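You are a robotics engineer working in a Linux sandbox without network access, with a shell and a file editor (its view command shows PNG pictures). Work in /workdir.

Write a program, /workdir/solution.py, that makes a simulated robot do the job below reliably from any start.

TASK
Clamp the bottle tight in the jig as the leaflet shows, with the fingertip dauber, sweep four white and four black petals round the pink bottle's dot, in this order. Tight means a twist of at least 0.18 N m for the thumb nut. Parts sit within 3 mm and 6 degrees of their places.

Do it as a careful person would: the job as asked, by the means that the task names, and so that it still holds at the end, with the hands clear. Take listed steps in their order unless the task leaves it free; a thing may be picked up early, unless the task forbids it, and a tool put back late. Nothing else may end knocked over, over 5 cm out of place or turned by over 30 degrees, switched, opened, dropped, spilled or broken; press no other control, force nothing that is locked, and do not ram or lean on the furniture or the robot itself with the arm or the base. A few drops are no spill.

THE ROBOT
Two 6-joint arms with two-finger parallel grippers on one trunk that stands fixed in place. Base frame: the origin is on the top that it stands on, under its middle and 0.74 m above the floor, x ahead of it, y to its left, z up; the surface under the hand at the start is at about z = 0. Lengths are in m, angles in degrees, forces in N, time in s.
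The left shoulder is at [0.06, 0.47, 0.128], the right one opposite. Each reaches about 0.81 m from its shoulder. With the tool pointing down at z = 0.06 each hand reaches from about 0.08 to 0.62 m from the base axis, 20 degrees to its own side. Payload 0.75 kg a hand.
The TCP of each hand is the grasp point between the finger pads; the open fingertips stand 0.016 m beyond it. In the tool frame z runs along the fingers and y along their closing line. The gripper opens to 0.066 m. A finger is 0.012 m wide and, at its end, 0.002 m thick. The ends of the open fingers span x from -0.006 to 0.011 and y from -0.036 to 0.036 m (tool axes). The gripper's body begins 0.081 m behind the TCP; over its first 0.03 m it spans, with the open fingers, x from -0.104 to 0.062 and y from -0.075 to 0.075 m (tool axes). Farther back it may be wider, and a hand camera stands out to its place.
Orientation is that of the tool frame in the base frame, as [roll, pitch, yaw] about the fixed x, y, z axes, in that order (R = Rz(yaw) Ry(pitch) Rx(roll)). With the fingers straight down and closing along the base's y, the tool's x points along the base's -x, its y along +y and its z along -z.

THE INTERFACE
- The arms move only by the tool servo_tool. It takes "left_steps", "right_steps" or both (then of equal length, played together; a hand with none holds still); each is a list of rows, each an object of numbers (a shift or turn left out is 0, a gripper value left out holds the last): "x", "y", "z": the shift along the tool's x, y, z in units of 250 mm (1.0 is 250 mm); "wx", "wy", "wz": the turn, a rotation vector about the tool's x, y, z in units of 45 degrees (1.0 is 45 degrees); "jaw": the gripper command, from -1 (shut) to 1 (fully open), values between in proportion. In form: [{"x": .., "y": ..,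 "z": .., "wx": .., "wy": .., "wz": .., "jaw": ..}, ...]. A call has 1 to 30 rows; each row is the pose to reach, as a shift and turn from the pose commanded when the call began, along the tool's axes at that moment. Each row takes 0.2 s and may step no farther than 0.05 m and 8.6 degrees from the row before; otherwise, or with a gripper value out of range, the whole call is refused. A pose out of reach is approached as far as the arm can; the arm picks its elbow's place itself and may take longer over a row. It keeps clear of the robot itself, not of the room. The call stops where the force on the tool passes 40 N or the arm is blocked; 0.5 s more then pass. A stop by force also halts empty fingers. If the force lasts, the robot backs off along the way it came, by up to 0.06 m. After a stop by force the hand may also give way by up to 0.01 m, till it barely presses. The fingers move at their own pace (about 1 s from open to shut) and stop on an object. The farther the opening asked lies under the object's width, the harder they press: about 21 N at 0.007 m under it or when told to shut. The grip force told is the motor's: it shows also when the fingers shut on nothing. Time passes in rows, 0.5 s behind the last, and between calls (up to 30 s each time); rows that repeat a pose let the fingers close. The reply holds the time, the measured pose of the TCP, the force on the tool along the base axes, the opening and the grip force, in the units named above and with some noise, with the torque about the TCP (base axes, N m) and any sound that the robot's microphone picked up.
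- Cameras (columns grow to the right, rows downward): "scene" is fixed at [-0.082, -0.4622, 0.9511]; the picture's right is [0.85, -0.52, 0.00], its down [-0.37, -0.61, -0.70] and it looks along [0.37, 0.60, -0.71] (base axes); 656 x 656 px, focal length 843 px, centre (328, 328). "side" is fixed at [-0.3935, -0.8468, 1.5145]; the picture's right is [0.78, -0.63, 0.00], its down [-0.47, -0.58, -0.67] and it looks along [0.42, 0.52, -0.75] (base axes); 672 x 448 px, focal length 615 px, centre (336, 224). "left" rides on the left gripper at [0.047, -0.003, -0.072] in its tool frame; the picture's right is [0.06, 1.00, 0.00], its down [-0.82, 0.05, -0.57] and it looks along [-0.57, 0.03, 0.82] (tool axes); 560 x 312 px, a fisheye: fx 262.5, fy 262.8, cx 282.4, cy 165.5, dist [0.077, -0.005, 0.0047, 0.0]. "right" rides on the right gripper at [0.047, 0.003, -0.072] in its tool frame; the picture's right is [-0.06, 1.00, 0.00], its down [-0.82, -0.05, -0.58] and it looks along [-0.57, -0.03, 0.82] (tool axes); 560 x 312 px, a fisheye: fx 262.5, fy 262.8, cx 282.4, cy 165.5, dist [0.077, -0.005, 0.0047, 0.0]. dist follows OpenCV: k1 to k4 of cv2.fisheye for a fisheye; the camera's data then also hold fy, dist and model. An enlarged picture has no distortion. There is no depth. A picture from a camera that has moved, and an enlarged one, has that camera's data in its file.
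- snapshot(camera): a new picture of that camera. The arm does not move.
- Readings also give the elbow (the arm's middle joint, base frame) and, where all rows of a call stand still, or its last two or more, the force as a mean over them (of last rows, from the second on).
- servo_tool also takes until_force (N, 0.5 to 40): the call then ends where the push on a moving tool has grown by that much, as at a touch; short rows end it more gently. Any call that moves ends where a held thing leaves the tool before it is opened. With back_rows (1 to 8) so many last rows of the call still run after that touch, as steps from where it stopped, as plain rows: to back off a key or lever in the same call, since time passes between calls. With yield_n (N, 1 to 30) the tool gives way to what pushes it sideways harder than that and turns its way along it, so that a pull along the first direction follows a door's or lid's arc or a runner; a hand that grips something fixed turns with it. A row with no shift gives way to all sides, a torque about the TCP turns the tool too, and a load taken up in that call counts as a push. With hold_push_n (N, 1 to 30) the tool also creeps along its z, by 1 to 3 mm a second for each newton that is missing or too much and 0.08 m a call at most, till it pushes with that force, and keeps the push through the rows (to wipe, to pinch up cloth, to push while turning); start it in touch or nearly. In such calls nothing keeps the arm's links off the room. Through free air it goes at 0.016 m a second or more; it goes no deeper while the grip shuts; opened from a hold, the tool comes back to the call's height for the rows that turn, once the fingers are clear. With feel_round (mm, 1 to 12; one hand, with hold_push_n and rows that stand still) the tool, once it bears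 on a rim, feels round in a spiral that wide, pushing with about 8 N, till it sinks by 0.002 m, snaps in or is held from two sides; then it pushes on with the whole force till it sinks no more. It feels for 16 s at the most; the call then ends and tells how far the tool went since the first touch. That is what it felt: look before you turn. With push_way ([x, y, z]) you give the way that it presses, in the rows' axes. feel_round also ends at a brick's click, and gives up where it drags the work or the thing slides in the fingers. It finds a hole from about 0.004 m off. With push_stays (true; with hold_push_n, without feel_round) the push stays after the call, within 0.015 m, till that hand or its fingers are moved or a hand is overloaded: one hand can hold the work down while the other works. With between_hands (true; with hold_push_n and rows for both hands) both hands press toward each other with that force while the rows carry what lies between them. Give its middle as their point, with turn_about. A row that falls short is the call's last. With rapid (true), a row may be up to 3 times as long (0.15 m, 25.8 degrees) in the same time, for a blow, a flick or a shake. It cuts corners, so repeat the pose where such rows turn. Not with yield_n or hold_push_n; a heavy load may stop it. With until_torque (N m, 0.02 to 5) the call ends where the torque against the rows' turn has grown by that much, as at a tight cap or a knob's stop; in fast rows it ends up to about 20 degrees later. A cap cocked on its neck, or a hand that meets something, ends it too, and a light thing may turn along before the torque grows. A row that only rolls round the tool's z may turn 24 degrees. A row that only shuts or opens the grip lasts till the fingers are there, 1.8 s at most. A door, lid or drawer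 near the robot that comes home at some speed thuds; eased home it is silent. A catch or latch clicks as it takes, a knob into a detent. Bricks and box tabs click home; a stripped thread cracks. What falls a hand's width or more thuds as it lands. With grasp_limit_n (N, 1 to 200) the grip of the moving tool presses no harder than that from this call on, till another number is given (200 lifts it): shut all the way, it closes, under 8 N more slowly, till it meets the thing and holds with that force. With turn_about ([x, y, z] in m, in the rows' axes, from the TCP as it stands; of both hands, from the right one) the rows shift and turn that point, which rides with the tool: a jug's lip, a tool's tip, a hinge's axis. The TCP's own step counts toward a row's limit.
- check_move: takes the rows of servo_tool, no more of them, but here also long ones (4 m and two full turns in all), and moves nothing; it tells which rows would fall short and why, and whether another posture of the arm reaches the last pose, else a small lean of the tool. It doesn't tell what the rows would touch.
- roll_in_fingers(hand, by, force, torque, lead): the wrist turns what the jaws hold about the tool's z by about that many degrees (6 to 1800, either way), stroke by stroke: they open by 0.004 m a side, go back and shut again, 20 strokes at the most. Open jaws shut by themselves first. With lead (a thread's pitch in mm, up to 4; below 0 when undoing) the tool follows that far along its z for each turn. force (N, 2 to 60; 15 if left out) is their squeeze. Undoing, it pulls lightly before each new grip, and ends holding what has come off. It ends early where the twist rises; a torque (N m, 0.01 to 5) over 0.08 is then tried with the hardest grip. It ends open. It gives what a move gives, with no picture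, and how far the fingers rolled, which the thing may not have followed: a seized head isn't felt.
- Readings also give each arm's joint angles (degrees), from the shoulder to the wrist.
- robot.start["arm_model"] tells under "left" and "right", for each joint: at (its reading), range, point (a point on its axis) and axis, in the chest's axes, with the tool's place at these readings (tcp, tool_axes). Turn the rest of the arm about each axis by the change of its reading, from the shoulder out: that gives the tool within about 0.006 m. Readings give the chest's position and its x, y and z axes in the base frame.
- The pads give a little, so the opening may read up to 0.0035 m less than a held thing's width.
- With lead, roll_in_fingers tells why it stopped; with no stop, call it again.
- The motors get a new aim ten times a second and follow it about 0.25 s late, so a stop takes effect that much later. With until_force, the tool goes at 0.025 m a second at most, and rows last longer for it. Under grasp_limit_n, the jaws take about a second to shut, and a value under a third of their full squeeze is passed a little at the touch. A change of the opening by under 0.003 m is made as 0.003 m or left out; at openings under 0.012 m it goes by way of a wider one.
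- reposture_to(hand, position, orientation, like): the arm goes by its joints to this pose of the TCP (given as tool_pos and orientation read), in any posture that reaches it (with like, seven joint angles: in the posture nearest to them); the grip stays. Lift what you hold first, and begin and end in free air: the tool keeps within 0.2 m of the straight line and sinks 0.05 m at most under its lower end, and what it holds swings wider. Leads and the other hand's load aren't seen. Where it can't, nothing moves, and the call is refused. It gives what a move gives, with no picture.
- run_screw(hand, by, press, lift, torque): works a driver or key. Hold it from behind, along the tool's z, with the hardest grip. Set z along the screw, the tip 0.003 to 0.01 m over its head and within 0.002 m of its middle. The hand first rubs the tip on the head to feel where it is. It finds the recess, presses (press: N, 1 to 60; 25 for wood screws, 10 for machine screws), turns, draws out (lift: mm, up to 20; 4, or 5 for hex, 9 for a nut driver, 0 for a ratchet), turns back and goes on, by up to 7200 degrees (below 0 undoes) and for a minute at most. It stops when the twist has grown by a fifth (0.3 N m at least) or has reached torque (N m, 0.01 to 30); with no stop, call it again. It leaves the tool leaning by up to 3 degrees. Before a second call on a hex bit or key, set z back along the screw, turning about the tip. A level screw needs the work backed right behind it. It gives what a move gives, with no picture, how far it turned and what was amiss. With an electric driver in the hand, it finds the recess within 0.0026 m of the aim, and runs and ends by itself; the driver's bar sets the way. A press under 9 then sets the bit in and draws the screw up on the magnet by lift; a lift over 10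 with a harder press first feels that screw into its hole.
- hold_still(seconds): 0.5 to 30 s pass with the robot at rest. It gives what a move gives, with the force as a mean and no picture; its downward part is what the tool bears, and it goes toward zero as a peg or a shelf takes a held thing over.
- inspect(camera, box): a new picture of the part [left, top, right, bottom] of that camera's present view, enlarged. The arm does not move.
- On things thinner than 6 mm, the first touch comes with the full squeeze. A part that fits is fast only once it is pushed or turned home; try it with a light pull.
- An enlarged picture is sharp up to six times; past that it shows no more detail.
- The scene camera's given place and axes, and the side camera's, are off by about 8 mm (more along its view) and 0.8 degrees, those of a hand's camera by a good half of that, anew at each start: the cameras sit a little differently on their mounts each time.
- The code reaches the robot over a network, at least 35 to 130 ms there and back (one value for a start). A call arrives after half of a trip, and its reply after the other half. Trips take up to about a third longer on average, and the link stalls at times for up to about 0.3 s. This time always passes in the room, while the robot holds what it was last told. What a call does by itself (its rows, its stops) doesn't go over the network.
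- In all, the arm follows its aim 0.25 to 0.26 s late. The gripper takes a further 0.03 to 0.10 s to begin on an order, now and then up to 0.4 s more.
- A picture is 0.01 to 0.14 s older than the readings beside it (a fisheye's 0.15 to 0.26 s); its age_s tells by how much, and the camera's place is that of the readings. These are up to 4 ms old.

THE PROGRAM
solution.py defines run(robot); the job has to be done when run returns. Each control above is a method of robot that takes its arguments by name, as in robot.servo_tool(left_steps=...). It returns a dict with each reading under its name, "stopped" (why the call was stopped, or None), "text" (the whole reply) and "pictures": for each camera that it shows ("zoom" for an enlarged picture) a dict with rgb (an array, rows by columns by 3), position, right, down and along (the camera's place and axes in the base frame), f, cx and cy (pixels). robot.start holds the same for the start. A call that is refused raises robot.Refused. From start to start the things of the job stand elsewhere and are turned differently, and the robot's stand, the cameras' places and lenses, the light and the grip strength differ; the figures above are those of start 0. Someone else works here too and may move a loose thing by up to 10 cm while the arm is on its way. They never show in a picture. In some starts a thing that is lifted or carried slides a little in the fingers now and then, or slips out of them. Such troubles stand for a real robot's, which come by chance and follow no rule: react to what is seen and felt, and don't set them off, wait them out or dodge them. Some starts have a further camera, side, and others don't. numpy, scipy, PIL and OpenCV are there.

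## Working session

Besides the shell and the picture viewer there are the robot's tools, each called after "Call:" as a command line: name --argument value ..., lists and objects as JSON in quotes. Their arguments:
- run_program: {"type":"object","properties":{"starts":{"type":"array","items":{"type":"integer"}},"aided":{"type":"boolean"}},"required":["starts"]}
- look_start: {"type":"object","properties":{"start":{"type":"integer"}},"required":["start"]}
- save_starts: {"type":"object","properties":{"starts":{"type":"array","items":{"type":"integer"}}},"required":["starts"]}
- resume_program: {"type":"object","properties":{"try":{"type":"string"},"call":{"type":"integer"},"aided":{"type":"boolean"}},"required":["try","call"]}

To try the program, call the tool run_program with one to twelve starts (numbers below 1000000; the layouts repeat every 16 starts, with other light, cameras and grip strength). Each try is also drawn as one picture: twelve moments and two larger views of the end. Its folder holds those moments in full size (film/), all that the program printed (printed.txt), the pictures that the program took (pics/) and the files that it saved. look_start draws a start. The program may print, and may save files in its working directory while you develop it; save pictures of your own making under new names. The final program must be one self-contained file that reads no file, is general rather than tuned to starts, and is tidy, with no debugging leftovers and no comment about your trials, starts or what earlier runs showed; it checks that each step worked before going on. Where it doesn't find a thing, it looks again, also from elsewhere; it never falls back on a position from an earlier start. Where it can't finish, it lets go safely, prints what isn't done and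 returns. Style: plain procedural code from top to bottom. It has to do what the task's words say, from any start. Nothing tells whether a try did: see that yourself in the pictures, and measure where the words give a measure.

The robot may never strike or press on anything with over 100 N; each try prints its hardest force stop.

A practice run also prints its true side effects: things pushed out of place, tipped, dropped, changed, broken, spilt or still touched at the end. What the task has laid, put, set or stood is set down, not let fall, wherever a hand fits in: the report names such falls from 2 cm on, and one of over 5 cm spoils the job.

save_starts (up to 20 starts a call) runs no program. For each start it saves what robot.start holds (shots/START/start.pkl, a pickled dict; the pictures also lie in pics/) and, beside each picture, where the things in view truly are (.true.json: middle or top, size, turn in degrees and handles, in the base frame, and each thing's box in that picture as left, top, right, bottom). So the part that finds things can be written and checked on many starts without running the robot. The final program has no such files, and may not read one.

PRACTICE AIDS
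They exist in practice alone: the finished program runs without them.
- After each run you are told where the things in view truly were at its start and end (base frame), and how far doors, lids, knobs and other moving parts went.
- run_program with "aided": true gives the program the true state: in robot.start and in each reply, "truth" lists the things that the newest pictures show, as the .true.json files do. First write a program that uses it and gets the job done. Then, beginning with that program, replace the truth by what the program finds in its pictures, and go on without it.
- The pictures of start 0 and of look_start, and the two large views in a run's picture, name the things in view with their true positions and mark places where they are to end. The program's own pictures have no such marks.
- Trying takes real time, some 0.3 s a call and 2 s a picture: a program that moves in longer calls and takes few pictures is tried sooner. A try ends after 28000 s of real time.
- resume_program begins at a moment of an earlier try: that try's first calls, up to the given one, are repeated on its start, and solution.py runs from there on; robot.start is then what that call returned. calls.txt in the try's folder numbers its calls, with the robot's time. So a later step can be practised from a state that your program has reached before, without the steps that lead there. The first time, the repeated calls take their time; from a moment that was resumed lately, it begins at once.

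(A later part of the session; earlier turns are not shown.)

```bash
cd /workdir; cat src/f_look.py src/g_find.py src/i_nuts.py
```

```text
# ---------------------------------------------------------------- looking with a hand's camera

def finger_edges(opening):
    """The edges of the two fingers that the hand's camera sees, in the tool's frame."""
    lines = (((8.9, -0.1, 15.5), (-1, -0.1, 15.5), 0.6), ((-1, -0.1, 15.5), (-14, 3.5, -20), 1.5),
             ((8.9, 1.8, 15.5), (15.2, 15.6, -16), 1.5))
    return [stroke(*[(x, side * (opening / 2 + y), z) for x, y, z in (a, b)], pitch)
            for side in (1, -1) for a, b, pitch in lines]


def snapshot(arm):
    return prepare(arm["robot"].snapshot(camera=arm["side"])["pictures"][arm["side"]])


def enlarged(arm, wide, points, margin=12):
    """An enlarged picture of the part of the hand camera's view that holds these points."""
    pixels = project(wide, carry(inv(hand_pose(arm) @ arm["mount"]), points))
    rows, columns = wide["rgb"].shape[:2]
    low, high = (np.clip(end, 0, [columns, rows]) for end in (pixels.min(0), pixels.max(0)))
    half = np.clip((high - low).max() / 2 + margin, 50, 150)
    middle = np.clip((low + high) / 2, half, [columns - half, rows - half])
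    box = [int(value) for value in np.r_[middle - half, middle + half]]
    return prepare(arm["robot"].inspect(camera=arm["side"], box=box)["pictures"]["zoom"])


def own_blockers(arm, tool):
    """What hides the view from the hand itself: the fingers, and what they hold."""
    blockers = [placed(shape([], finger_solids(arm["opening"], 1.0)), tool)]
    if arm["load"]:
        blockers.append(placed(arm["load"]["shape"], tool @ arm["grip"]))
    return blockers


def find_mount(arm):
    """Finds the camera's place on the hand from how it sees the open and half-open fingers."""
    told = None
    for opening in (FULL_OPENING, 36.0, FULL_OPENING):
        set_opening(arm, opening, 4)
        wide = snapshot(arm)
        fingers = placed(shape(finger_edges(arm["opening"]), []), np.eye(4))
        if told is None:
            told, doubt = inv(arm["read"]) @ wide["told"], np.diag(spread(np.array([4, 4, 6]), 0.35) ** 2)
            A = transfer(told)
            arm["mount"] = inv(search(wide, told, fingers, [], A @ doubt @ A.T, 5000)) @ told
            arm["mount"] = pose(fit([wide], arm["mount"], [fingers], doubt=doubt)[:3, 3], told[:3, :3])
        near = enlarged(arm, wide, carry(hand_pose(arm), fingers["shape"]["edges"][:, :3]), 0)
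        arm["mount"] = fit([wide, near], arm["mount"], [fingers], doubt=doubt, reaches=(4, 3, 2, 2))
        doubt = wide["doubt"] + np.diag(spread(0.2, 0.05) ** 2)
    if fingers["match"] < 0.6:
        raise Failed("the %s camera does not make out its fingers" % arm["side"])


def camera_doubt(arm):
    A = transfer(inv(arm["mount"]))
    return A @ pose_doubt(arm) @ A.T


def sight_jig(arm, room, view, wide_search=False):
    """Finds the tool's true pose from the jig's edges, and adds it to the arm's calibration."""
    jig, tool = room["jig"], hand_pose(arm)
    camera, doubt = tool @ arm["mount"], camera_doubt(arm)
    others = [part for part in room["parts"] if part is not arm["load"]]
    if wide_search:
        A = transfer(inv(jig["pose"]) @ camera)
        seen = search(view, camera, jig, own_blockers(arm, tool) + others, A @ doubt @ A.T, 4000)
        camera = jig["pose"] @ inv(seen) @ camera
    camera = fit([view], camera, [jig], own_blockers(arm, camera @ inv(arm["mount"])) + others, 4 * doubt, (5, 3, 2, 2))
    debug("jig match %.2f of %d" % (jig["match"], jig["count"]), to_vector(inv(tool) @ camera @ inv(arm["mount"])) / spread(1, 1))
    if jig["match"] < 0.75 or jig["count"] < (200 if wide_search else 60):
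        return False
    A = transfer(arm["mount"])
    weight = np.linalg.cholesky(np.linalg.inv(A @ view["doubt"] @ A.T + np.diag(spread(0.5, 0.25) ** 2))).T
    arm["sightings"].append((arm["angles"], arm["read"], camera @ inv(arm["mount"]), weight))
    calibrate(arm)
    correct(arm, camera @ inv(arm["mount"]))
    return True


def sight_load(arm, room, view, mm=3.0, degrees=4.0, roll=0.0):
    """Finds how the held part sits between the fingers. Returns whether it is there."""
    load = placed(arm["load"]["shape"], arm["grip"], (mm, 0.7 + roll / 10, mm), (1.5 + 0.6 * roll, degrees, 1.5))
    others = [thing for thing in room["parts"] + room["fixtures"] if thing is not arm["load"]]
    fingers = own_blockers(arm, np.eye(4))[:1] + [placed(thing["shape"], inv(hand_pose(arm)) @ thing["pose"]) for thing in others]
    load["pose"] = search(view, arm["mount"], load, fingers, np.diag(load["spread"] ** 2), 800)
    fit([view], arm["mount"], [load], fingers, reaches=(4, 3, 2, 2))
    debug("load match %.2f of %d" % (load["match"], load["count"]), to_vector(inv(arm["grip"]) @ load["pose"]) / spread(1, 1))
    keep("load", view, arm["mount"], [load], fingers)
    if load["match"] > 0.6:
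        arm["grip"] = load["pose"]
    return load["match"] > 0.6


def sight_part(arm, room, part, view, mm=6.0, degrees=5.0):
    """Finds a standing part near where it was last seen. Returns whether it is there."""
    tool = hand_pose(arm)
    blockers = own_blockers(arm, tool) + [thing for thing in room["parts"] + room["fixtures"] if thing is not part]
    seen = placed(part["shape"], part["pose"], (mm, mm, 3), (0.7, 0.7, degrees))
    seen["pose"] = search(view, tool @ arm["mount"], seen, blockers, np.diag(seen["spread"] ** 2), 1200)
    fit([view], tool @ arm["mount"], [seen], blockers, reaches=(4, 3, 2, 2))
    debug(part["kind"]["name"], "match %.2f of %d" % (seen["match"], seen["count"]), to_vector(inv(part["pose"]) @ seen["pose"]) / spread(1, 1))
    keep("part", view, tool @ arm["mount"], [seen], blockers)
    if seen["match"] > 0.65:
        part["pose"] = seen["pose"]
    return seen["match"] > 0.65


def aimed(arm, point, distance, yaw, lean=0.0, ahead=-16.0):
    """A tool pose that shows a point at this distance, so many degrees off the camera's axis."""
    R = (turn("z", yaw) @ turn("y", lean) @ DOWN)[:3, :3]
    sight = arm["mount"][:3, :3] @ [0, np.sin(ahead * DEG), np.cos(ahead * DEG)]
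    return pose(np.asarray(point) - R @ (arm["mount"][:3, 3] + distance * sight), R)

# ---------------------------------------------------------------- finding the jig and calibrating on it

CELL = 0.003
MAP_X, MAP_Y = np.meshgrid(np.arange(-0.1, 0.8, CELL), np.arange(-0.8, 0.8, CELL))


def from_above(view, camera, image, z):
    """A picture laid onto the level plane at height z, and which cells of that map it shows."""
    points = carry(inv(camera), np.stack([MAP_X, MAP_Y, np.full_like(MAP_X, z)], -1))
    pixels = project(view, points)
    return sample(image, pixels), in_frame(view, pixels) & (unit(points)[..., 2] > 0.4)


def find_flat(view, camera, shape_of_thing):
    """The pose on the table at which the long edges of a flat thing's top suit the picture best."""
    heights, counts = np.unique(shape_of_thing["edges"][:, 2], return_counts=True)
    edges = shape_of_thing["edges"][shape_of_thing["edges"][:, 2] == heights[counts.argmax()]][::4]
    image, shown = from_above(view, camera, view["image"], edges[0, 2])
    border = int(np.linalg.norm(edges[:, :2], axis=1).max() / CELL) + 2
    maps = np.pad(edge_maps({"image": image}, 1) * shown, ((0, 0), (border, border), (border, border)))
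    rows, columns = MAP_X.shape
    results = []
    for yaw in range(0, 360, 2):
        R = turn("z", yaw)[:3, :3]
        cells, along = np.round(edges[:, :3] @ R.T / CELL).astype(int) + border, edges[:, 3:] @ R.T
        bins = np.round(np.arctan2(-along[:, 0], along[:, 1]) * 8 / np.pi).astype(int) % 8
        merit = sum(maps[k, v:v + rows, u:u + columns] for k, (u, v, _) in zip(bins, cells))
        best = np.unravel_index(merit.argmax(), merit.shape)
        results.append((merit[best], shift(MAP_X[best], MAP_Y[best]) @ turn("z", yaw)))
    return max(results, key=lambda result: result[0])[1]


def find_jig(robot):
    """The jig as one of the fixed cameras shows it."""
    for camera in [name for name in ("scene", "side") if name in robot.start["pictures"]] * 2:
        view = prepare(robot.snapshot(camera=camera)["pictures"][camera])
        jig = placed(jig_shape(), find_flat(view, view["told"], jig_shape()), (30, 30, 0), (0, 0, 3))
        fit([view], view["told"], [jig], doubt=np.diag(spread(8, 0.8) ** 2))
        debug("jig by", camera, jig["match"], jig["pose"][:3, 3] / MM, heading(jig["pose"]))
        if jig["match"] > 0.55:
            return placed(jig["shape"], jig["pose"])
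    raise Failed("the jig was not found")


def jig_views(arm, room):
    """Joint angles at which the hand is above the jig and sees many of its edges, each with their number."""
    jig, lens, rng, views = room["jig"], prepare(arm["robot"].start["pictures"][arm["side"]]), np.random.default_rng(0), []
    for _ in range(250):
        point = carry(jig["pose"], [0, rng.uniform(-0.15, 0.15), 0.018])
        bearing = np.arctan2(*(point - arm["foot"])[1::-1]) / DEG
        tool = aimed(arm, point, rng.uniform(0.24, 0.36), bearing + rng.uniform(-120, 120), rng.uniform(-25, 25))
        tool = pose(tool[:3, 3]) @ turn("z", bearing) @ turn("y", rng.uniform(-15, 10)) @ turn("z", -bearing) @ pose(R=tool[:3, :3])
        above = carry(inv(jig["pose"]), tool[:3, 3])
        angles = angles_for(arm, tool) if abs(above[0]) < 0.11 and above[2] > 0.18 else None
        if angles is not None and angles[1] > -12:
            count = len(visible_edges(lens, tool @ arm["mount"], jig, own_blockers(arm, tool)))
            if count > 330:
                views.append((angles, count))
    return views


def calibrate_on_jig(arm, room):
    """Looks at the jig from many postures, each as unlike the earlier ones as can be."""
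    views, visited = jig_views(arm, room), []
    debug(len(views), "jig views")
    while views and len(visited) < 14 and len(arm["sightings"]) < 7:
        if arm["sightings"]:
            merits = [min(np.linalg.norm((angles - other) * [1, 1, 1, 1, 1, 0.4]) for other in visited)
                      for angles, _ in views]
        else:
            merits = [count for _, count in views]
        angles, _ = views.pop(int(np.argmax(merits)))
        for station in find_way(arm, room, angles):
            swing(arm, station)
        if not visited:
            find_mount(arm)
        visited.append(angles)
        view = snapshot(arm)
        sight_jig(arm, room, view, wide_search=True)
        record("calib", arm, view)
    debug("errors", arm["errors"])
    if len(arm["sightings"]) < 4:
        raise Failed("the %s camera does not make out the jig" % arm["side"])

# ---------------------------------------------------------------- the thumb nuts

WRIST_END = 160.0      # degrees either way; the last joint's angle falls as the tool turns clockwise
NUT_SEAT = 106.0
TIGHT, FIRM = 0.25, 0.32      # twists as read, in N m: the wrist's own friction adds about 0.05 to the nut's


def roll(arm, degrees, **options):
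    """Turns the tool about its own axis, clockwise as seen from behind."""
    count = int(np.ceil(abs(degrees) / 23))
    return play(arm, [{"wz": float(degrees * k / count / 45)} for k in range(1, count + 1)], **options)


def twist(arm):
    return -arm["read"][:3, 2] @ arm["reply"][arm["side"] + "_moment"]


def over_nut(arm, nut, off_axis=0.0):
    """The upright tool, turned as it is now, with its fingertips beside a nut's rim."""
    turned_nut = pose(nut["pose"][:3, 3]) @ turn("z", heading(hand_pose(arm)))
    return turned_nut @ grip_pose(3.9 - off_axis, 5.5, 0)


def regrip(arm, room, nut, wrist, off_axis=0.0):
    """Opens the fingers round a nut on its stud, turns the wrist back to this angle and takes hold again."""
    set_opening(arm, 42, 2)
    settle(arm, over_nut(arm, nut), (2, 2, 2), 1.5)
    roll(arm, arm["angles"][5] - wrist)
    height = nut["pose"][2, 3]
    if not sight_part(arm, room, nut, snapshot(arm), 2, 0):
        raise Failed("the thumb nut is not seen on its stud")
    nut["pose"][2, 3] = (2 * height + nut["pose"][2, 3]) / 3
    settle(arm, over_nut(arm, nut, off_axis), (1, 1, 1.2), 1.0)
    set_opening(arm, 0, 2)
    if not 23 < arm["opening"] < 31:
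        raise Failed("the fingers missed the thumb nut")


def come_to_nut(arm, room, nut):
    set_opening(arm, 42, 2)
    tool = min((nut["pose"] @ turn("z", yaw) @ grip_pose(3.9, 5.5, 0) for yaw in yaws_of(nut)),
               key=lambda T: crampedness(arm, room, obstacles(arm, room, nut), T, 42))
    travel(arm, room, shift(z=0.04) @ tool)
    view = snapshot(arm)
    sight_jig(arm, room, view)
    if not sight_part(arm, room, nut, view, 2, 0):
        raise Failed("the thumb nut is not seen on its stud")
    settle(arm, shift(z=0.02) @ over_nut(arm, nut), (1.5, 1.5, 4), 1.0)
    glide(arm, over_nut(arm, nut), 8)


def run_down(arm, room, nut):
    """Turns a nut down its stud, stroke by stroke, until it bears on the clamp bar."""
    for _ in range(14):
        regrip(arm, room, nut, WRIST_END)
        stopped = roll(arm, arm["angles"][5] + WRIST_END, hold_push_n=3, until_torque=0.08)["stopped"]
        lower = nut["pose"][2, 3] - 1.25 * MM * (WRIST_END - arm["angles"][5]) / 360
        nut["pose"][2, 3] = max(lower, (NUT_SEAT - 0.5) * MM)
        debug("stroke to", arm["angles"][5], stopped, lower / MM, arm["reply"]["t"]);truth(arm["robot"], "nut")
        if stopped and lower < (NUT_SEAT + 3) * MM:
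            return
    raise Failed("a thumb nut does not run down its stud")


def tighten(arm, room, nut):
    """Turns a nut on in small steps until the twist is firm, or is tight and the fingers give."""
    for attempt in range(4):
        regrip(arm, room, nut, float(np.clip(arm["angles"][5], -90, WRIST_END)), 2.5)
        twists = [0.0]
        while len(twists) < 12 and np.mean(twists[-2:]) < FIRM:
            roll(arm, 3 if twists[-1] > 0.12 else 5)
            twists.append(twist(arm))
        debug("twists", np.array(twists));truth(arm["robot"], "nut")
        if np.convolve(twists, [0.5, 0.5]).max() >= (TIGHT if attempt else FIRM):
            return
    raise Failed("a thumb nut does not get tight")


def leave_nut(arm):
    set_opening(arm, 42, 2)
    draw_back(arm, (STUD_TOP + 25) * MM)
```

```bash
cd /workdir; cat src/h_handle.py
```

```text
# ---------------------------------------------------------------- taking a part

def kind(name, shape_of_part, width, grips):
    """grips are places (x, z) on the part for the fingertips, which close along its y on this width."""
    return {"name": name, "shape": shape_of_part, "skin": skin(shape_of_part["solids"], 8), "width": width, "grips": grips}


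SADDLE = kind("saddle", saddle_shape(), 12, ((24, 25), (32, 33), (-24, 25)))
STOP = kind("end stop", stop_shape(), 12, ((4, 42), (4, 60)))
REST = kind("neck rest", rest_shape(), 20, ((0, 26), (34, 62)))
BOTTLE = kind("bottle", bottle_shape(), 44, ())
BAR = kind("clamp bar", bar_shape(), 20, ((10, 5), (10, 8), (-10, 5), (-10, 8)))
NUT = kind("thumb nut", nut_shape(), 28, ((1, 6),))
RESTAGING = 15      # what it costs, in a grasp's plan, to set a part down once more


def grip_pose(x, z, pitch, tips=TIPS):
    """The tool in the frame of a part that it holds; its camera is on the part's +x side."""
    return shift(x * MM, 0, z * MM) @ turn("z", 180) @ turn("y", pitch) @ DOWN @ inv(tips)


def crampedness(arm, room, things, tool, opening):
    """A cost for working at a tool pose: it grows as room runs out there, just above it and on the way in."""
    way = [angles_for(arm, T) for T in (tool, shift(z=0.025) @ tool, tool @ shift(z=-0.04))]
    if any(angles is None for angles in way):
        return np.inf
    room_left, wrist = clearance(arm, room, np.array(way), things, opening).min() / MM, abs(way[0][5])
    return 3 * max(10 - room_left, 0) + 10 * max(3 - room_left, 0) + wrist / 100 + max(wrist - 155, 0) / 2


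def yaws_of(part):
    return range(0, 360, 30) if part["kind"] is NUT else (0, 180)


def best_turn(arm, room, part, place, grip):
    """The cost of putting a part in its place with this grip, and the turn of the part that keeps it lowest."""
    things, opening = obstacles(arm, room, part), part["kind"]["width"] + 12
    return min((crampedness(arm, room, things, place @ turn("z", yaw) @ grip, opening), yaw) for yaw in yaws_of(part))


def plan_grasp(arm, room, part, place):
    """Chooses how to take a part so that there is room for the hand here and, if possible, at its place.

    Turns the part's frame to suit. Returns the grip and the sideways lean with which to come in.
    """
    grips, opening = part["kind"]["grips"], part["kind"]["width"] + 12
    things = obstacles(arm, room, part)
    rolls = (0,) if part["pose"][2, 3] > 3 * MM else (0, 8, -8, 15, -15, 22, -22, 28, -28)
    choices = sorted((k * 1.5 + abs(pitch) * 0.2 + abs(roll) * 0.4, k, pitch, roll)
                     for k, pitch, roll in product(range(len(grips)), (0, 10, -10, 20, -20, 30, -30), rolls))
    best, put_costs = (90,), {}
    for cost, k, pitch, roll in choices:
        if cost > best[0]:
            break
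        grip = grip_pose(*grips[k], pitch)
        if roll:
            cost += RESTAGING
        else:
            if (k, pitch) not in put_costs:
                put_costs[k, pitch] = min(best_turn(arm, room, part, place, grip)[0], 2 * RESTAGING)
            cost += put_costs[k, pitch]
        for yaw in yaws_of(part) if cost < best[0] else ():
            tool = part["pose"] @ turn("z", yaw) @ grip @ TIPS @ turn("x", roll) @ inv(TIPS)
            best = min(best, (cost + crampedness(arm, room, things, tool, opening), yaw, k, pitch, roll))
    debug("grasp", np.array(best))
    if len(best) == 1:
        raise Failed("there is no room to take the " + part["kind"]["name"])
    _, yaw, k, pitch, roll = best
    part["pose"] = part["pose"] @ turn("z", yaw)
    return grip_pose(*grips[k], pitch) @ TIPS @ turn("x", roll) @ inv(TIPS), roll


def take(arm, room, part, place, rise=0.03):
    """Takes a part up and measures how it sits in the fingers."""
    grip, roll = plan_grasp(arm, room, part, place)
    name, width = part["kind"]["name"], part["kind"]["width"]
    set_opening(arm, width + 12, 4)
    travel(arm, room, part["pose"] @ grip @ shift(z=-0.06))
    for back, mm, degrees, nearer in ((0.06, 6, 5, 0.012), (0.012, 2, 2, 0.0)):
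        if not sight_part(arm, room, part, snapshot(arm), mm, degrees):
            raise Failed("the %s is not where it was" % name)
        settle(arm, part["pose"] @ grip @ shift(z=-back), (2, 1.5, 5), 1.0)
        glide(arm, part["pose"] @ grip @ shift(z=-nearer), 10)
    settle(arm, part["pose"] @ grip, (1.0, 1.0, 1.5), 1.0)
    debug("settled", gap(part["pose"] @ grip, hand_pose(arm)))
    if np.linalg.norm(to_vector(inv(part["pose"] @ grip) @ hand_pose(arm))[:3]) > 5 * MM:
        raise Failed("the hand does not get to the " + name)
    arm["grip"] = inv(hand_pose(arm)) @ part["pose"]
    set_opening(arm, 0, 3)
    debug("closed", arm["opening"], arm["reply"][arm["side"] + "_grip_force"])
    if not width - 5 < arm["opening"] < width + 6:
        raise Failed("the fingers missed the " + name)
    arm["load"] = part
    sight_load(arm, room, snapshot(arm), roll=abs(roll))
    glide(arm, shift(z=rise) @ hand_pose(arm), 8)
    check_load(arm, room, snapshot(arm), roll=abs(roll))


def check_load(arm, room, view, roll=0.0):
    """Measures the held part, if need be with a wider search, and fails if it is gone."""
    if arm["opening"] < arm["load"]["kind"]["width"] - 5 or not (sight_load(arm, room, view, roll=roll)
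                                                               or sight_load(arm, room, view, 6, 12, roll)):
        raise Failed("the %s has slipped in the fingers" % arm["load"]["kind"]["name"])


# ---------------------------------------------------------------- setting a part down

def off_place(arm, place):
    """How far the held part is from a place, in that place's axes."""
    return to_vector(inv(place) @ hand_pose(arm) @ arm["grip"])


def push_down(arm, force, rows=3, **options):
    down = hand_pose(arm)[2, :3] * -1
    reply = play(arm, [{}] * rows, hold_push_n=force, push_way=down.tolist(), **options)
    debug("   push:", reply["stopped"], reply["t"], arm["force"])
    return reply


def draw_back(arm, height):
    """Draws the fingers back along their length until their tips are above a height."""
    for _ in range(4):
        tips = hand_pose(arm) @ TIPS
        if tips[2, 3] < height:
            glide(arm, hand_pose(arm) @ shift(z=(height + 0.008 - tips[2, 3]) / tips[2, 2]), 12)


def let_go(arm, opening):
    """Opens the fingers and draws them back until they are clear of the part."""
    part, arm["load"] = arm["load"], None
    part["pose"] = hand_pose(arm) @ arm["grip"]
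    set_opening(arm, opening, 3)
    draw_back(arm, carry(part["pose"], part["kind"]["skin"])[:, 2].max() + 0.02)


def free_spot(arm, room):
    """The roomiest place on the table near by where the held part can stand and be taken from straight above."""
    part, here = arm["load"], hand_pose(arm)[:3, 3]
    things, opening = obstacles(arm, room), part["kind"]["width"] + 30
    spots = np.array([pose(arm["foot"]) @ turn("z", bearing) @ shift(radius) @ turn("z", yaw) for bearing, radius, yaw
                      in product(range(-85, 10, 6), np.arange(0.22, 0.37, 0.02), range(0, 360, 45))])
    clouds = [np.concatenate([carry(spot, part["kind"]["skin"]), carry(spot @ inv(arm["grip"]), hand_skin(opening)[::4])])
              for spot in spots]
    merits = distance_to(things + room["walls"], np.array(clouds)) - 0.03 * np.linalg.norm(spots[:, :3, 3] - here, axis=1)
    upright = grip_pose(*part["kind"]["grips"][0], 0)
    return min(spots[np.argsort(-merits)[:40]], key=lambda spot: sum(
        crampedness(arm, room, things, spot @ grip, opening) for grip in (inv(arm["grip"]), upright)))


def set_aside(arm, room):
    """Stands the held part on a free spot of the table."""
    part, spot = arm["load"], free_spot(arm, room)
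    debug("set aside at", where(room, spot))
    travel(arm, room, shift(z=0.03) @ spot @ inv(arm["grip"]))
    check_load(arm, room, snapshot(arm))
    settle(arm, shift(z=0.006) @ spot, (4, 4, 2), 1.0, point=arm["grip"])
    push_down(arm, 3, 8)
    debug("down", show(off_place(arm, spot)))
    let_go(arm, part["kind"]["width"] + 12)
    part["pose"] = shift(*part["pose"][:2, 3]) @ turn("z", heading(part["pose"]))


def fetch(arm, room, part, place, rise=0.03):
    """Takes a part with a grip that suits its place, if need be by way of a free spot. Returns the place, turned to suit."""
    for _ in range(3):
        take(arm, room, part, place, rise)
        cost, yaw = best_turn(arm, room, part, place, inv(arm["grip"]))
        debug("fetched", cost, arm["grip"][:3, 2], arm["grip"][:3, 3] / MM)
        if cost < 2 * RESTAGING and abs(arm["grip"][1, 2]) < np.sin(5 * DEG):
            return place @ turn("z", yaw)
        set_aside(arm, room)
    raise Failed("the hand gets no good hold of the " + part["kind"]["name"])


# ---------------------------------------------------------------- putting a part into the jig

def look_at_both(arm, room):
    """Measures the held part and the jig in one picture."""
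    view = snapshot(arm)
    check_load(arm, room, view)
    sight_jig(arm, room, view)
    keep("both", view, hand_pose(arm) @ arm["mount"], [room["jig"]], own_blockers(arm, hand_pose(arm)) + [p for p in room["parts"] if p is not arm["load"]])


def line_up(arm, room, place, mouth):
    """Brings the held part to just above the mouth of its place, so many millimetres up."""
    for height, mm, degrees in ((7, (1.0, 1.0, 2.0), 0.7), (2.5, (0.6, 0.6, 1.2), 0.5)):
        look_at_both(arm, room)
        ok = settle(arm, shift(z=(mouth + height) * MM) @ place, mm, degrees, point=arm["grip"])
        debug("lined up", ok, show(off_place(arm, place)))


def put_in(arm, room, place, mouth):
    """Lowers the held part into its slot or over the studs; where it sticks, lifts it off and begins again."""
    part, above = arm["load"], shift(z=(mouth + 22) * MM) @ place
    travel(arm, room, above @ inv(arm["grip"]))
    for _ in range(4):
        line_up(arm, room, place, mouth)
        push_down(arm, 6, feel_round=3)
        debug("felt", show(off_place(arm, place)))
        for _ in range(4):
            before = off_place(arm, place)[2]
            push_down(arm, 7, 15 if before > 0.01 else 5)
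            if before - off_place(arm, place)[2] < 1.5 * MM:
                break
            debug("pushed", show(off_place(arm, place)))
        look_at_both(arm, room)
        debug("seen", show(off_place(arm, place)))
        if off_place(arm, place)[2] < 3 * MM:
            let_go(arm, part["kind"]["width"] + 12)
            part["pose"] = place
            sight_part(arm, room, part, snapshot(arm), 2, 2)
            return
        glide(arm, shift(z=above[2, 3] - (hand_pose(arm) @ arm["grip"])[2, 3]) @ hand_pose(arm), 6)
    raise Failed("the %s does not go into its place" % part["kind"]["name"])


# ---------------------------------------------------------------- the bottle

CORNER = shift(8.5 * MM, 0, 15 * MM)   # the fingertips' corner, about which the pinched bottle swivels
NECK_PINCH = -28.0


def laid(jig, tilt):
    """The bottle's pose when it lies on the far saddle with its neck raised by so many degrees."""
    forward_by = 0.6 * max(tilt - 7, 0)
    return (jig["pose"] @ shift(0, (forward_by - 111) * MM, (72 + tilt / 15) * MM) @ turn("z", -90) @ turn("y", tilt)
            @ shift(-111 * MM))


def pinched_at(arm):
    return (inv(arm["grip"]) @ CORNER)[0, 3] / MM


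def take_bottle(arm, room, bottle):
    """The body is wider than the grip: the leaning hand pinches the neck, whose end then bears on the palm."""
    grip = grip_pose(NECK_PINCH, 0, 45, CORNER)
    set_opening(arm, FULL_OPENING, 4)
    travel(arm, room, shift(z=0.08) @ bottle["pose"] @ grip)
    for rise, mm in ((0.03, 6), (0.006, 3)):
        view = snapshot(arm)
        sight_jig(arm, room, view)
        sight_part(arm, room, bottle, view, mm, 3)
        glide(arm, shift(z=rise) @ bottle["pose"] @ grip, 10)
    settle(arm, bottle["pose"] @ grip, (1.5, 1.0, 1.5), 1.0)
    set_opening(arm, 0, 3)
    debug("closed", arm["opening"], where(room, bottle["pose"]))
    arm["load"], arm["grip"] = bottle, inv(grip_pose(NECK_PINCH - 1.5, 0, 60, CORNER))
    glide(arm, shift(z=0.075) @ bottle["pose"] @ shift(0.008) @ grip, 6)
    debug("lifted", arm["opening"])
    glide(arm, shift(z=0.13) @ bottle["pose"] @ shift(0.008) @ grip, 8)
    sight_load(arm, room, snapshot(arm))
    debug("held", arm["opening"], pinched_at(arm), gap(inv(grip_pose(NECK_PINCH - 1.5, 0, 60, CORNER)), arm["grip"]))


def lay_bottle(arm, room):
    """Sets the bottle's base into the far saddle, then lowers its neck while the hand comes upright."""
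    jig, bottle = room["jig"], arm["load"]
    glide(arm, shift(z=0.035) @ laid(jig, 20) @ inv(arm["grip"]), 12)
    look_at_both(arm, room)
    settle(arm, shift(z=0.012) @ laid(jig, 20), (2, 2, 3), 1.0, point=arm["grip"])
    debug("over", show(off_place(arm, laid(jig, 20))), arm["opening"], pinched_at(arm));truth(arm["robot"], "pink")
    pinch, start = pinched_at(arm), hand_pose(arm)
    path = [laid(jig, 20 - 12 * s ** 1.5) @ grip_pose(pinch, 0, 60 - 42 * s, CORNER) for s in np.linspace(0, 1, 20)]
    follow(arm, inv(start) @ np.array([shift(z=0.008) @ path[0], shift(z=0.004) @ path[0]] + path))
    arm["grip"] = inv(grip_pose(pinch, 0, 18, CORNER))
    look_at_both(arm, room)
    debug("low", show(off_place(arm, laid(jig, 8))), arm["opening"], pinched_at(arm));truth(arm["robot"], "pink")
    pinch = pinched_at(arm)
    settle(arm, laid(jig, 7) @ grip_pose(pinch, 0, 17, CORNER) @ CORNER, (1, 1, 1.5), 1.5, point=CORNER)
    truth(arm["robot"], "pink")
    arm["grip"] = inv(grip_pose(pinch, 0, 10, CORNER))
    glide(arm, laid(jig, 0) @ inv(arm["grip"]), 3)
    debug("down", show(off_place(arm, laid(jig, 0))), arm["opening"]);truth(arm["robot"], "pink")
    push_down(arm, 4, 6)
    debug("pushed", show(off_place(arm, laid(jig, 0))), arm["opening"]);truth(arm["robot"], "pink")
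    let_go(arm, 62)
    bottle["pose"] = laid(jig, 0)
    view = snapshot(arm)
    sight_jig(arm, room, view)
    sight_part(arm, room, bottle, view, 3, 1);truth(arm["robot"], "pink")
```

```bash
cd /workdir; cat src/j_paint.py dev_hooks.py dev.py tools/common.py; echo ------; cat /tmp/x5.py; echo ------; cat /tmp/x10.py; cat tools/unroll.py last.sh mont.py
```

```text
# ---------------------------------------------------------------- the dauber

DAUBER = kind("dauber", dauber_shape(), 16, ((0, 38),))
DAUBER_GRIP = grip_pose(0, 38, -28)


def facing(arm, point):
    """The upright dauber's pose with its tip at a point, turned so that the hand leans toward the arm's foot."""
    return pose(point) @ turn("z", np.arctan2(*(arm["foot"] - point)[1::-1]) / DEG)


def take_dauber(arm, room, dauber, holder):
    set_opening(arm, 34, 4)
    dauber["pose"] = facing(arm, dauber["pose"][:3, 3])
    travel(arm, room, dauber["pose"] @ shift(0.04, 0, 0.03) @ DAUBER_GRIP)
    for way, mm in (((0.015, 0, 0.005), 6), ((0, 0, 0), 2)):
        view = snapshot(arm)
        sight_part(arm, room, holder, view, mm, 3)
        dauber["pose"] = facing(arm, carry(holder["pose"], [0, 0, 0.004]))
        sight_part(arm, room, dauber, view, 1, 0)
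        glide(arm, dauber["pose"] @ shift(*way) @ DAUBER_GRIP, 10)
    settle(arm, dauber["pose"] @ DAUBER_GRIP, (1, 1, 1.5), 1.0)
    arm["grip"] = inv(hand_pose(arm)) @ dauber["pose"]
    set_opening(arm, 0, 3)
    debug("closed", arm["opening"])
    arm["load"] = dauber
    glide(arm, shift(z=0.05) @ hand_pose(arm), 6)


# ---------------------------------------------------------------- painting

BALL = shift(z=6 * MM)         # the middle of the dauber's round tip
BODY = 35.8 * MM               # the bottle's radius
PRESS = 2.0 * MM               # how far the tip's command lies under what it touches, for a good newton
FRICTION = 0.7
GIVE = np.array([[0.4, 0, -0.25], [0, 2.85, 0], [-0.25, 0, 1]])    # the arm's relative give: inward, sideways, upward


def ball(arm):
    return (hand_pose(arm) @ arm["grip"] @ BALL)[:3, 3]


def round_dot(dot, along, across, above=0.0):
    """Points over the bottle's side, from their distances along its surface from the dot."""
    angle = np.asarray(across) / BODY
    return carry(dot, np.stack([along + 0 * angle, (BODY + above) * np.sin(angle), (BODY + above) * np.cos(angle) - BODY], -1))


def creep(arm, point, elbow=0.4):
    """Sends the tip's command to a point and tilts the hand so that the elbow opens by at least so many degrees.

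    The joints then keep sliding the same way and their friction stays the same, so that the
    command's lead over the tip tells how hard it presses. Returns that lead.
    """
    aim, held = arm["aim"], inv(arm["grip"] @ BALL)
    inward = unit((arm["foot"] - aim[:3, 3]) * [1, 1, 0])
    tilted = Rotation.from_rotvec(np.outer([0, 1], np.cross(inward, [0, 0, DEG]))).as_matrix() @ aim[:3, :3]
    angles = [angles_for(arm, T @ held) for T in (aim, pose(point, tilted[0]), pose(point, tilted[1]))]
    if any(each is None for each in angles):
        raise Failed("the dauber's way is out of reach")
    before, level, leaning = angles
    tilt = max((before[2] - elbow - level[2]) / (leaning[2] - level[2]), 0.2)
    tools = forward(arm, np.array([before, level + tilt * (leaning - level)]))[0]
    play(arm, [row(to_vector(inv(tools[0]) @ tools[1]))])
    arm["aim"] = true_pose(arm, level + tilt * (leaning - level)) @ inv(held)
    LOG.append(dict(aim=arm["aim"], ball=ball(arm), read=arm["read"], q=arm["angles"], f=arm["force"]))
    return arm["aim"][:3, 3] - ball(arm)


def touch_down(arm, point, doubt):
    """Sets the tip's middle lightly down on a point whose height is known within doubt.

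    Returns the lead that the command has in free air.
    """
    above = facing(arm, point) @ shift(0.008, 0, doubt + 0.013) @ turn("y", 9)
    settle(arm, above, (3, 3, 2), 1.5, point=arm["grip"] @ BALL)
    arm["aim"] = hand_pose(arm) @ arm["grip"] @ BALL
    leads = [creep(arm, arm["aim"][:3, 3] - 0.004 * above[:3, 0], 2.0) for _ in range(2)][1:]
    for height in (6, 4, 2, 0):
        lead = np.r_[np.mean(leads[-2:], 0)[:2], np.mean(leads, 0)[2]]
        leads.append(creep(arm, point + lead + [0, 0, doubt + height * MM]))
    debug("leads", np.array(leads)[:, 2] / MM)
    lead = np.mean(leads[-4:], 0)
    while ball(arm)[2] > point[2] - doubt - 2 * MM:
        height = ball(arm)[2]
        creep(arm, np.r_[point[:2], height - PRESS] + lead)
        debug("   down", (ball(arm) - point) / MM, (arm["aim"][:3, 3] - ball(arm) - lead) / MM)
        if height - ball(arm)[2] < 0.8 * MM:
            return lead
    raise Failed("the dauber's tip meets nothing")


def sweep(arm, dot, radius, start, end, line=None):
    """Sweeps one petal, an arc round the dot. The arm is soft sideways: its command must run ahead by what it gives."""
    def arc(angle):
        place = radius * np.cos(angle * DEG), radius * np.sin(angle * DEG)
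        if line is not None: place = radius * angle * DEG, line
        point = round_dot(dot, *place, 6 * MM)
        return point, unit(point - round_dot(dot, *place))

    lead = touch_down(arm, arc(start)[0], 3 * MM)
    axes = facing(arm, arc(start)[0])[:3, :3]
    point, normal = arc(start)
    sunk = min((ball(arm) - point) @ normal / normal[2], 1 * MM)
    stride, angle, extra = np.sign(end - start) * 2.2 * MM / radius / DEG, start, np.zeros(3)
    for _ in range(50):
        if (end - angle) / stride < 0.3:
            break
        point, normal = arc(angle + stride)
        way = arc(angle + 1.4 * stride)[0] - ball(arm)
        way = unit(way - (way @ normal) * normal)
        push = FRICTION * way - normal
        ahead = axes @ (GIVE @ (PRESS * push / -push[2]) @ np.eye(3) if 0 else GIVE @ axes.T @ (PRESS * push / -push[2]) + [0, 0.8 * MM * way @ axes[:, 1], 0])
        now = creep(arm, point + lead + ahead + extra + [0, 0, sunk])
        miss = point - ball(arm)
        height = -miss @ normal / normal[2]
        sunk = min(sunk, (sunk + height) / 2) if height < sunk else sunk - 0.3 * max(height - sunk - 0.5 * MM, 0)
        extra += 0.4 * (miss + [0, 0, height]) * [1, 1, 0]
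        local = carry(inv(dot), ball(arm))
        across = BODY * np.arctan2(local[1], local[2] + BODY)
        angle += wrap(np.arctan2(across, local[0]) / DEG - angle) if line is None else local[0] / radius / DEG - angle
        LOG[-1].update(point=point, normal=normal, dot=dot, lead=lead)
        debug("  r %.1f a %.0f h %.1f" % ((np.hypot(local[0], across) if line is None else across) / MM, angle, height / MM), "extra", extra @ axes / MM, "lead", (now - lead) @ axes / MM)
    glide(arm, shift(z=0.03) @ hand_pose(arm), 15)

import pickle
np.set_printoptions(precision=2,suppress=True,linewidth=200)
RECORDS=[];KEPT=[0]
import builtins,os
def print(*a,flush=True):
    if os.getcwd()=='/workdir': return builtins.print(*a,flush=True)
    with open('log.txt','a') as f: builtins.print(*a,file=f)
def debug(*a): print(*a)
def show(v): return np.r_[v[:3]/MM,v[3:]/DEG]
def gap(A,B): return show(to_vector(inv(A)@B))
def draw(view,camera,things,blockers=(),scale=2,col=(255,0,0)):
    im=cv2.resize(view['rgb'],None,fx=scale,fy=scale,interpolation=cv2.INTER_CUBIC)
    for t in things:
        e=visible_edges(view,camera,t,list(things)+list(blockers))
        if not len(e): continue
        px,n=traces(view,inv(camera)@t['pose'],e)
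        o,s=nearest_steps(view,px,n,2,t["shape"].get("tint"))
        for p,oo,ss in zip((px+0.5)*scale-0.5,o,s):
            cv2.circle(im,(int(round(p[0]*16)),int(round(p[1]*16))),12,(0,255,0) if abs(oo)<1.2 and ss>0.055 else col,-1,cv2.LINE_AA,4)
    return im
def keep(name,view,camera,things,blockers=()):
    KEPT[0]+=1
    cv2.imwrite('k%03d_%s.jpg'%(KEPT[0],name),draw(view,camera,things,blockers,2 if view.get('model')=='fisheye' else 1)[...,::-1])
    print('   [k%03d]'%KEPT[0])
def record(name,arm,view,**more):
    RECORDS.append(dict(name=name,side=arm['side'],view={k:x for k,x in view.items() if k!='image'},tool=hand_pose(arm),mount=arm['mount'],angles=arm['angles'],read=arm['read'],opening=arm['opening'],errors=arm['errors'],**more))
def dump():
    pickle.dump(RECORDS,open('records.pkl','wb'))
class Counter:
    def __init__(s,r): s.r=r; s.n=0; s.start=r.start; s.Refused=r.Refused
    def __getattr__(s,k):
        f=getattr(s.r,k)
        def g(**kw):
            s.n+=1; return f(**kw)
        return g
def save_state(name,robot,**state):
    def strip(o):
        return {k:(None if k in('robot','reply') else v) for k,v in o.items()} if isinstance(o,dict) and 'robot' in o else o
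    pickle.dump({'n':robot.n,**{k:strip(v) for k,v in state.items()}},open('state_%s.pkl'%name,'wb'))
    print('STATE',name,'after call',robot.n,flush=True)
def load_state(path,robot):
    st=pickle.load(open(path,'rb'));kinds={k['name']:k for k in(SADDLE,STOP,REST,BOTTLE,BAR,NUT)}
    robot.n=st.get('n',273)
    for v in st.values():
        if isinstance(v,dict) and 'robot' in v: v['robot']=robot;note(v,robot.hold_still(seconds=0.5))
    for p in st['room']['parts']:
        p['kind']=kinds.get(p['kind']['name'],p['kind']);p['shape']=p['kind']['shape']
    return st
def refresh(room):
    room['jig']['shape']=jig_shape()
    for f in room['fixtures']+room['walls']: f['shape'].setdefault('tint',None)
import glob
for f in sorted(glob.glob('/workdir/src/[a-y]_*.py')): exec(compile(open(f).read(),f,'exec'))
exec(open('/workdir/dev_hooks.py').read())
from PIL import Image
def readpose(r,h): return pose(r[h+'_tool_pos'],Rotation.from_euler('xyz',r[h+'_orientation'],degrees=True).as_matrix())
def tile(ims,out,cols):
    h=max(i.shape[0] for i in ims);w=max(i.shape[1] for i in ims)
    M=np.zeros((h*((len(ims)+cols-1)//cols),w*cols,3),np.uint8)
    for k,i in enumerate(ims): M[(k//cols)*h:(k//cols)*h+i.shape[0],(k%cols)*w:(k%cols)*w+i.shape[1]]=i
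    Image.fromarray(M).save(out)
class Fake:
    def __init__(s,n): s.start=pickle.load(open(f'/workdir/shots/{n}/start.pkl','rb'))
    def snapshot(s,camera): return s.start

NAMES={'bottle saddle':SADDLE,'end stop':STOP,'neck rest':REST,'clamp bar':BAR,'thumb nut':NUT,'pink bottle':BOTTLE}
TRUE_JIG=shift(0.275,0.11)
def truth_room(robot,room):
    F=room['jig']['pose']@inv(TRUE_JIG)
    room['parts']=[]
    for t in robot.start['truth']:
        if t['name'] in NAMES:
            k=NAMES[t['name']]
            T=shift(t['centre'][0],t['centre'][1],t['foot_top_z'][0])@turn('z',t['yaw']+90) if k is not BOTTLE else shift(*t['centre'])@turn('z',-90)
            room['parts'].append({**placed(k['shape'],F@T),'kind':k})
    room['fixtures']=[room['jig'],placed(rack_shape(),F@shift(0.43,0.41))]
    room['walls']=[placed(shape([],[block((-600,900),(622,900),(-10,900)),block((-600,900),(575,900),(250,900)),solid([(x,y,z) for x,z in((530,0),(610,270),(900,0),(900,270)) for y in(-600,340)]),solid([(x,y,z) for x,z in((580,0),(630,270),(900,0),(900,270)) for y in(340,700)])]),F)]
def survey_views(arm,room):
    for bearing,radius,lean in((-2,0.27,25),(-22,0.27,25),(-42,0.27,25),(-62,0.27,25),(-82,0.27,25),(-50,0.42,10),(-28,0.42,10),(-5,0.40,10)):
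        T=pose(arm['foot']+arm['errors'][10:]*MM)@turn('z',bearing)@shift(radius,0,0.25)@turn('y',lean)@DOWN
        travel(arm,room,T); record('survey',arm,snapshot(arm))
def where(room,T): return gap(room['jig']['pose'],T)
def truth(robot,name,camera='side'):
    if 'truth' not in robot.start: return
    p=robot.snapshot(camera=camera if camera in robot.start['pictures'] else 'scene');print('   TRUTH',[(t['centre'],t['yaw'],t['tilt']) for t in p['truth'] if name in t['name'] and (name!='nut' or t['centre'][2]>.02)])
------
def run(robot):
    robot=Counter(robot)
    left,right=new_arm(robot,'left'),new_arm(robot,'right')
    jig=find_jig(robot)
    room=dict(jig=jig,fixtures=[jig],parts=[],walls=[])
    def save(n): print('=====',n,left['reply']['t']);save_state(n,robot,left=left,right=right,room=room)
    try:
        calibrate_on_jig(right,room);go_home(right,room)
        calibrate_on_jig(left,room)
        truth_room(robot,room)
        J=jig['pose']
        for k,x,y,z,mouth in((SADDLE,0,-105,6,12),(SADDLE,0,-15,6,12),(STOP,0,-154,6,12),(STOP,0,154,6,12),(REST,0,90,18,105),(BOTTLE,0,0,0,0),(BAR,0,90,92,31),(NUT,-36,90,113,10),(NUT,36,90,113,10)):
            save(k['name'].split()[-1]+str(y+x))
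            part=[p for p in room['parts'] if p['kind'] is k and 'done' not in p][0]
            if k is BOTTLE:
                take_bottle(left,room,part);lay_bottle(left,room)
            else:
                place=fetch(left,room,part,J@shift(x*MM,y*MM,z*MM))
                put_in(left,room,place,mouth)
            part['done']=1
            if k is NUT:
                come_to_nut(left,room,part);run_down(left,room,part);tighten(left,room,part);leave_nut(left)
        part=[p for p in room['parts'] if p['kind'] is NUT][0]
        come_to_nut(left,room,part);tighten(left,room,part);leave_nut(left)
        go_home(left,room)
        save('paint')
    except Failed as e: print('FAILED',e)
    finally: dump()

------
LOG=[]
def run(robot):
    global PRESS,DRAG
    robot=Counter(robot)
    st=load_state('/workdir/runs/023_start0/state_paint.pkl',robot);arm,room=st['right'],st['room'];J=room['jig']['pose'];F=J@inv(TRUE_JIG)
    try:
        dauber={**placed(DAUBER['shape'],F@shift(.432,-.125,.004)),'kind':DAUBER};holder={**placed(holder_shape(),F@shift(.432,-.125)),'kind':kind('block',holder_shape(),45,())}
        room['parts']+=[dauber,holder]
        take_dauber(arm,room,dauber,holder);sight_load(arm,room,snapshot(arm))
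        dot=F@shift(.275,.056,.1088)@turn('z',90);D=dot[:3,3]
        def look():
            for back in((0.04,0.04,0.05),):
                travel(arm,room,facing(arm,D)@shift(*back)@inv(arm['grip']))
                v=snapshot(arm);sight_jig(arm,room,v);sight_load(arm,room,v);record('w',arm,v,dot=dot,grip=arm['grip']);record('z',arm,enlarged(arm,v,np.array([D+.045,D-.045,D+[.045,-.045,0],D+[-.045,.045,0]]),0),dot=dot,grip=arm['grip'])
        look()
        W,B=(.4372,-.3039,.021),(.4386,-.2526,.019)
        for a0,a1 in((-5,95),(185,85),(5,-95),(175,275)):
            travel(arm,room,facing(arm,D)@shift(.02,0,.03)@inv(arm['grip']))
            sweep(arm,dot,.016,a0,a1)
        for blob,a0,a1,line,p in((B,-140,120,.013,2),(B,-140,120,-.013,4),(B,-140,-50,0,1.3),(None,50,130,0,2)):
            if blob:
                PRESS=2*MM;W=carry(F,blob)
                travel(arm,room,facing(arm,W)@shift(.008,0,.02)@inv(arm['grip']))
                t=touch_down(arm,W,4*MM);print('dip',(ball(arm)-W)/MM,arm['reply']['t']);truth(robot,'dauber')
                glide(arm,shift(z=.03)@hand_pose(arm),15)
            travel(arm,room,facing(arm,D)@shift(.02,0,.03)@inv(arm['grip']))
            v=snapshot(arm);sight_jig(arm,room,v);sight_load(arm,room,v)
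            PRESS=p*MM
            sweep(arm,dot,.016,a0,a1,line)
            look()
    except Failed as e: print('FAILED',e)
    finally: dump();pickle.dump((LOG,{k:v for k,v in arm.items() if k not in('robot','reply')}),open('data.pkl','wb'))
import sys
exec(open('/workdir/dev.py').read())
R=pickle.load(open(sys.argv[1]+'/records.pkl','rb'))
ims=[]
for r in R:
    if r['name']!=(sys.argv[2] if len(sys.argv)>2 else 'z'): continue
    v=r['view'];cam=r['tool']@r['mount'];dot=r['dot']
    a,b=np.meshgrid(np.arange(-30,30,.25)*MM,np.arange(-50,50,.25)*MM)
    px=project(v,carry(inv(cam),round_dot(dot,-b,-a)))
    im=sample(v['rgb'],px);im[~in_frame(v,px,0)]=0;im=im.copy()
    g=im.astype(float).mean(-1);m=(np.hypot(a,b)<.012);w=np.clip(np.percentile(g[m],85)*.8-g,0,None)*m
    print(len(ims),(w*-b).sum()/w.sum()/MM,(w*-a).sum()/w.sum()/MM)
    for q in(10,19): cv2.circle(im,(120,200),q*4,(0,255,0),1,cv2.LINE_AA)
    ims.append(im)
tile(ims,'/tmp/m.png',5)
#!/bin/bash
# last.sh [n | dir]: log of the n-th last run
if [ -d "runs/$1" ] && [ -n "$1" ]; then D=runs/$1/; else D=$(ls -d runs/*/ | tail -${1:-1} | head -1); fi; echo $D $(date +%H:%M)
awk '/^   \[k/{printf " %s",$1;next}{printf "\n%s",$0}' ${D}log.txt | sed 's/  */ /g; s/stopped in row [0-9]* (\w* hand): //; s/; the commanded pose is now the measured one//' | cut -c1-170; echo; cat ${D}printed.txt | tail -20
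import sys
from PIL import Image
def mont(files,out,cols,scale=1.0):
    ims=[Image.open(f).convert('RGB') for f in files]
    ims=[i.resize((int(i.width*scale),int(i.height*scale)),Image.LANCZOS) for i in ims]
    w=max(i.width for i in ims);h=max(i.height for i in ims)
    rows=(len(ims)+cols-1)//cols
    M=Image.new('RGB',(w*cols,h*rows))
    for k,i in enumerate(ims): M.paste(i,((k%cols)*w,(k//cols)*h))
    M.save(out)
if __name__=='__main__':
    mont(sys.argv[4:],sys.argv[1],int(sys.argv[2]),float(sys.argv[3]))
```

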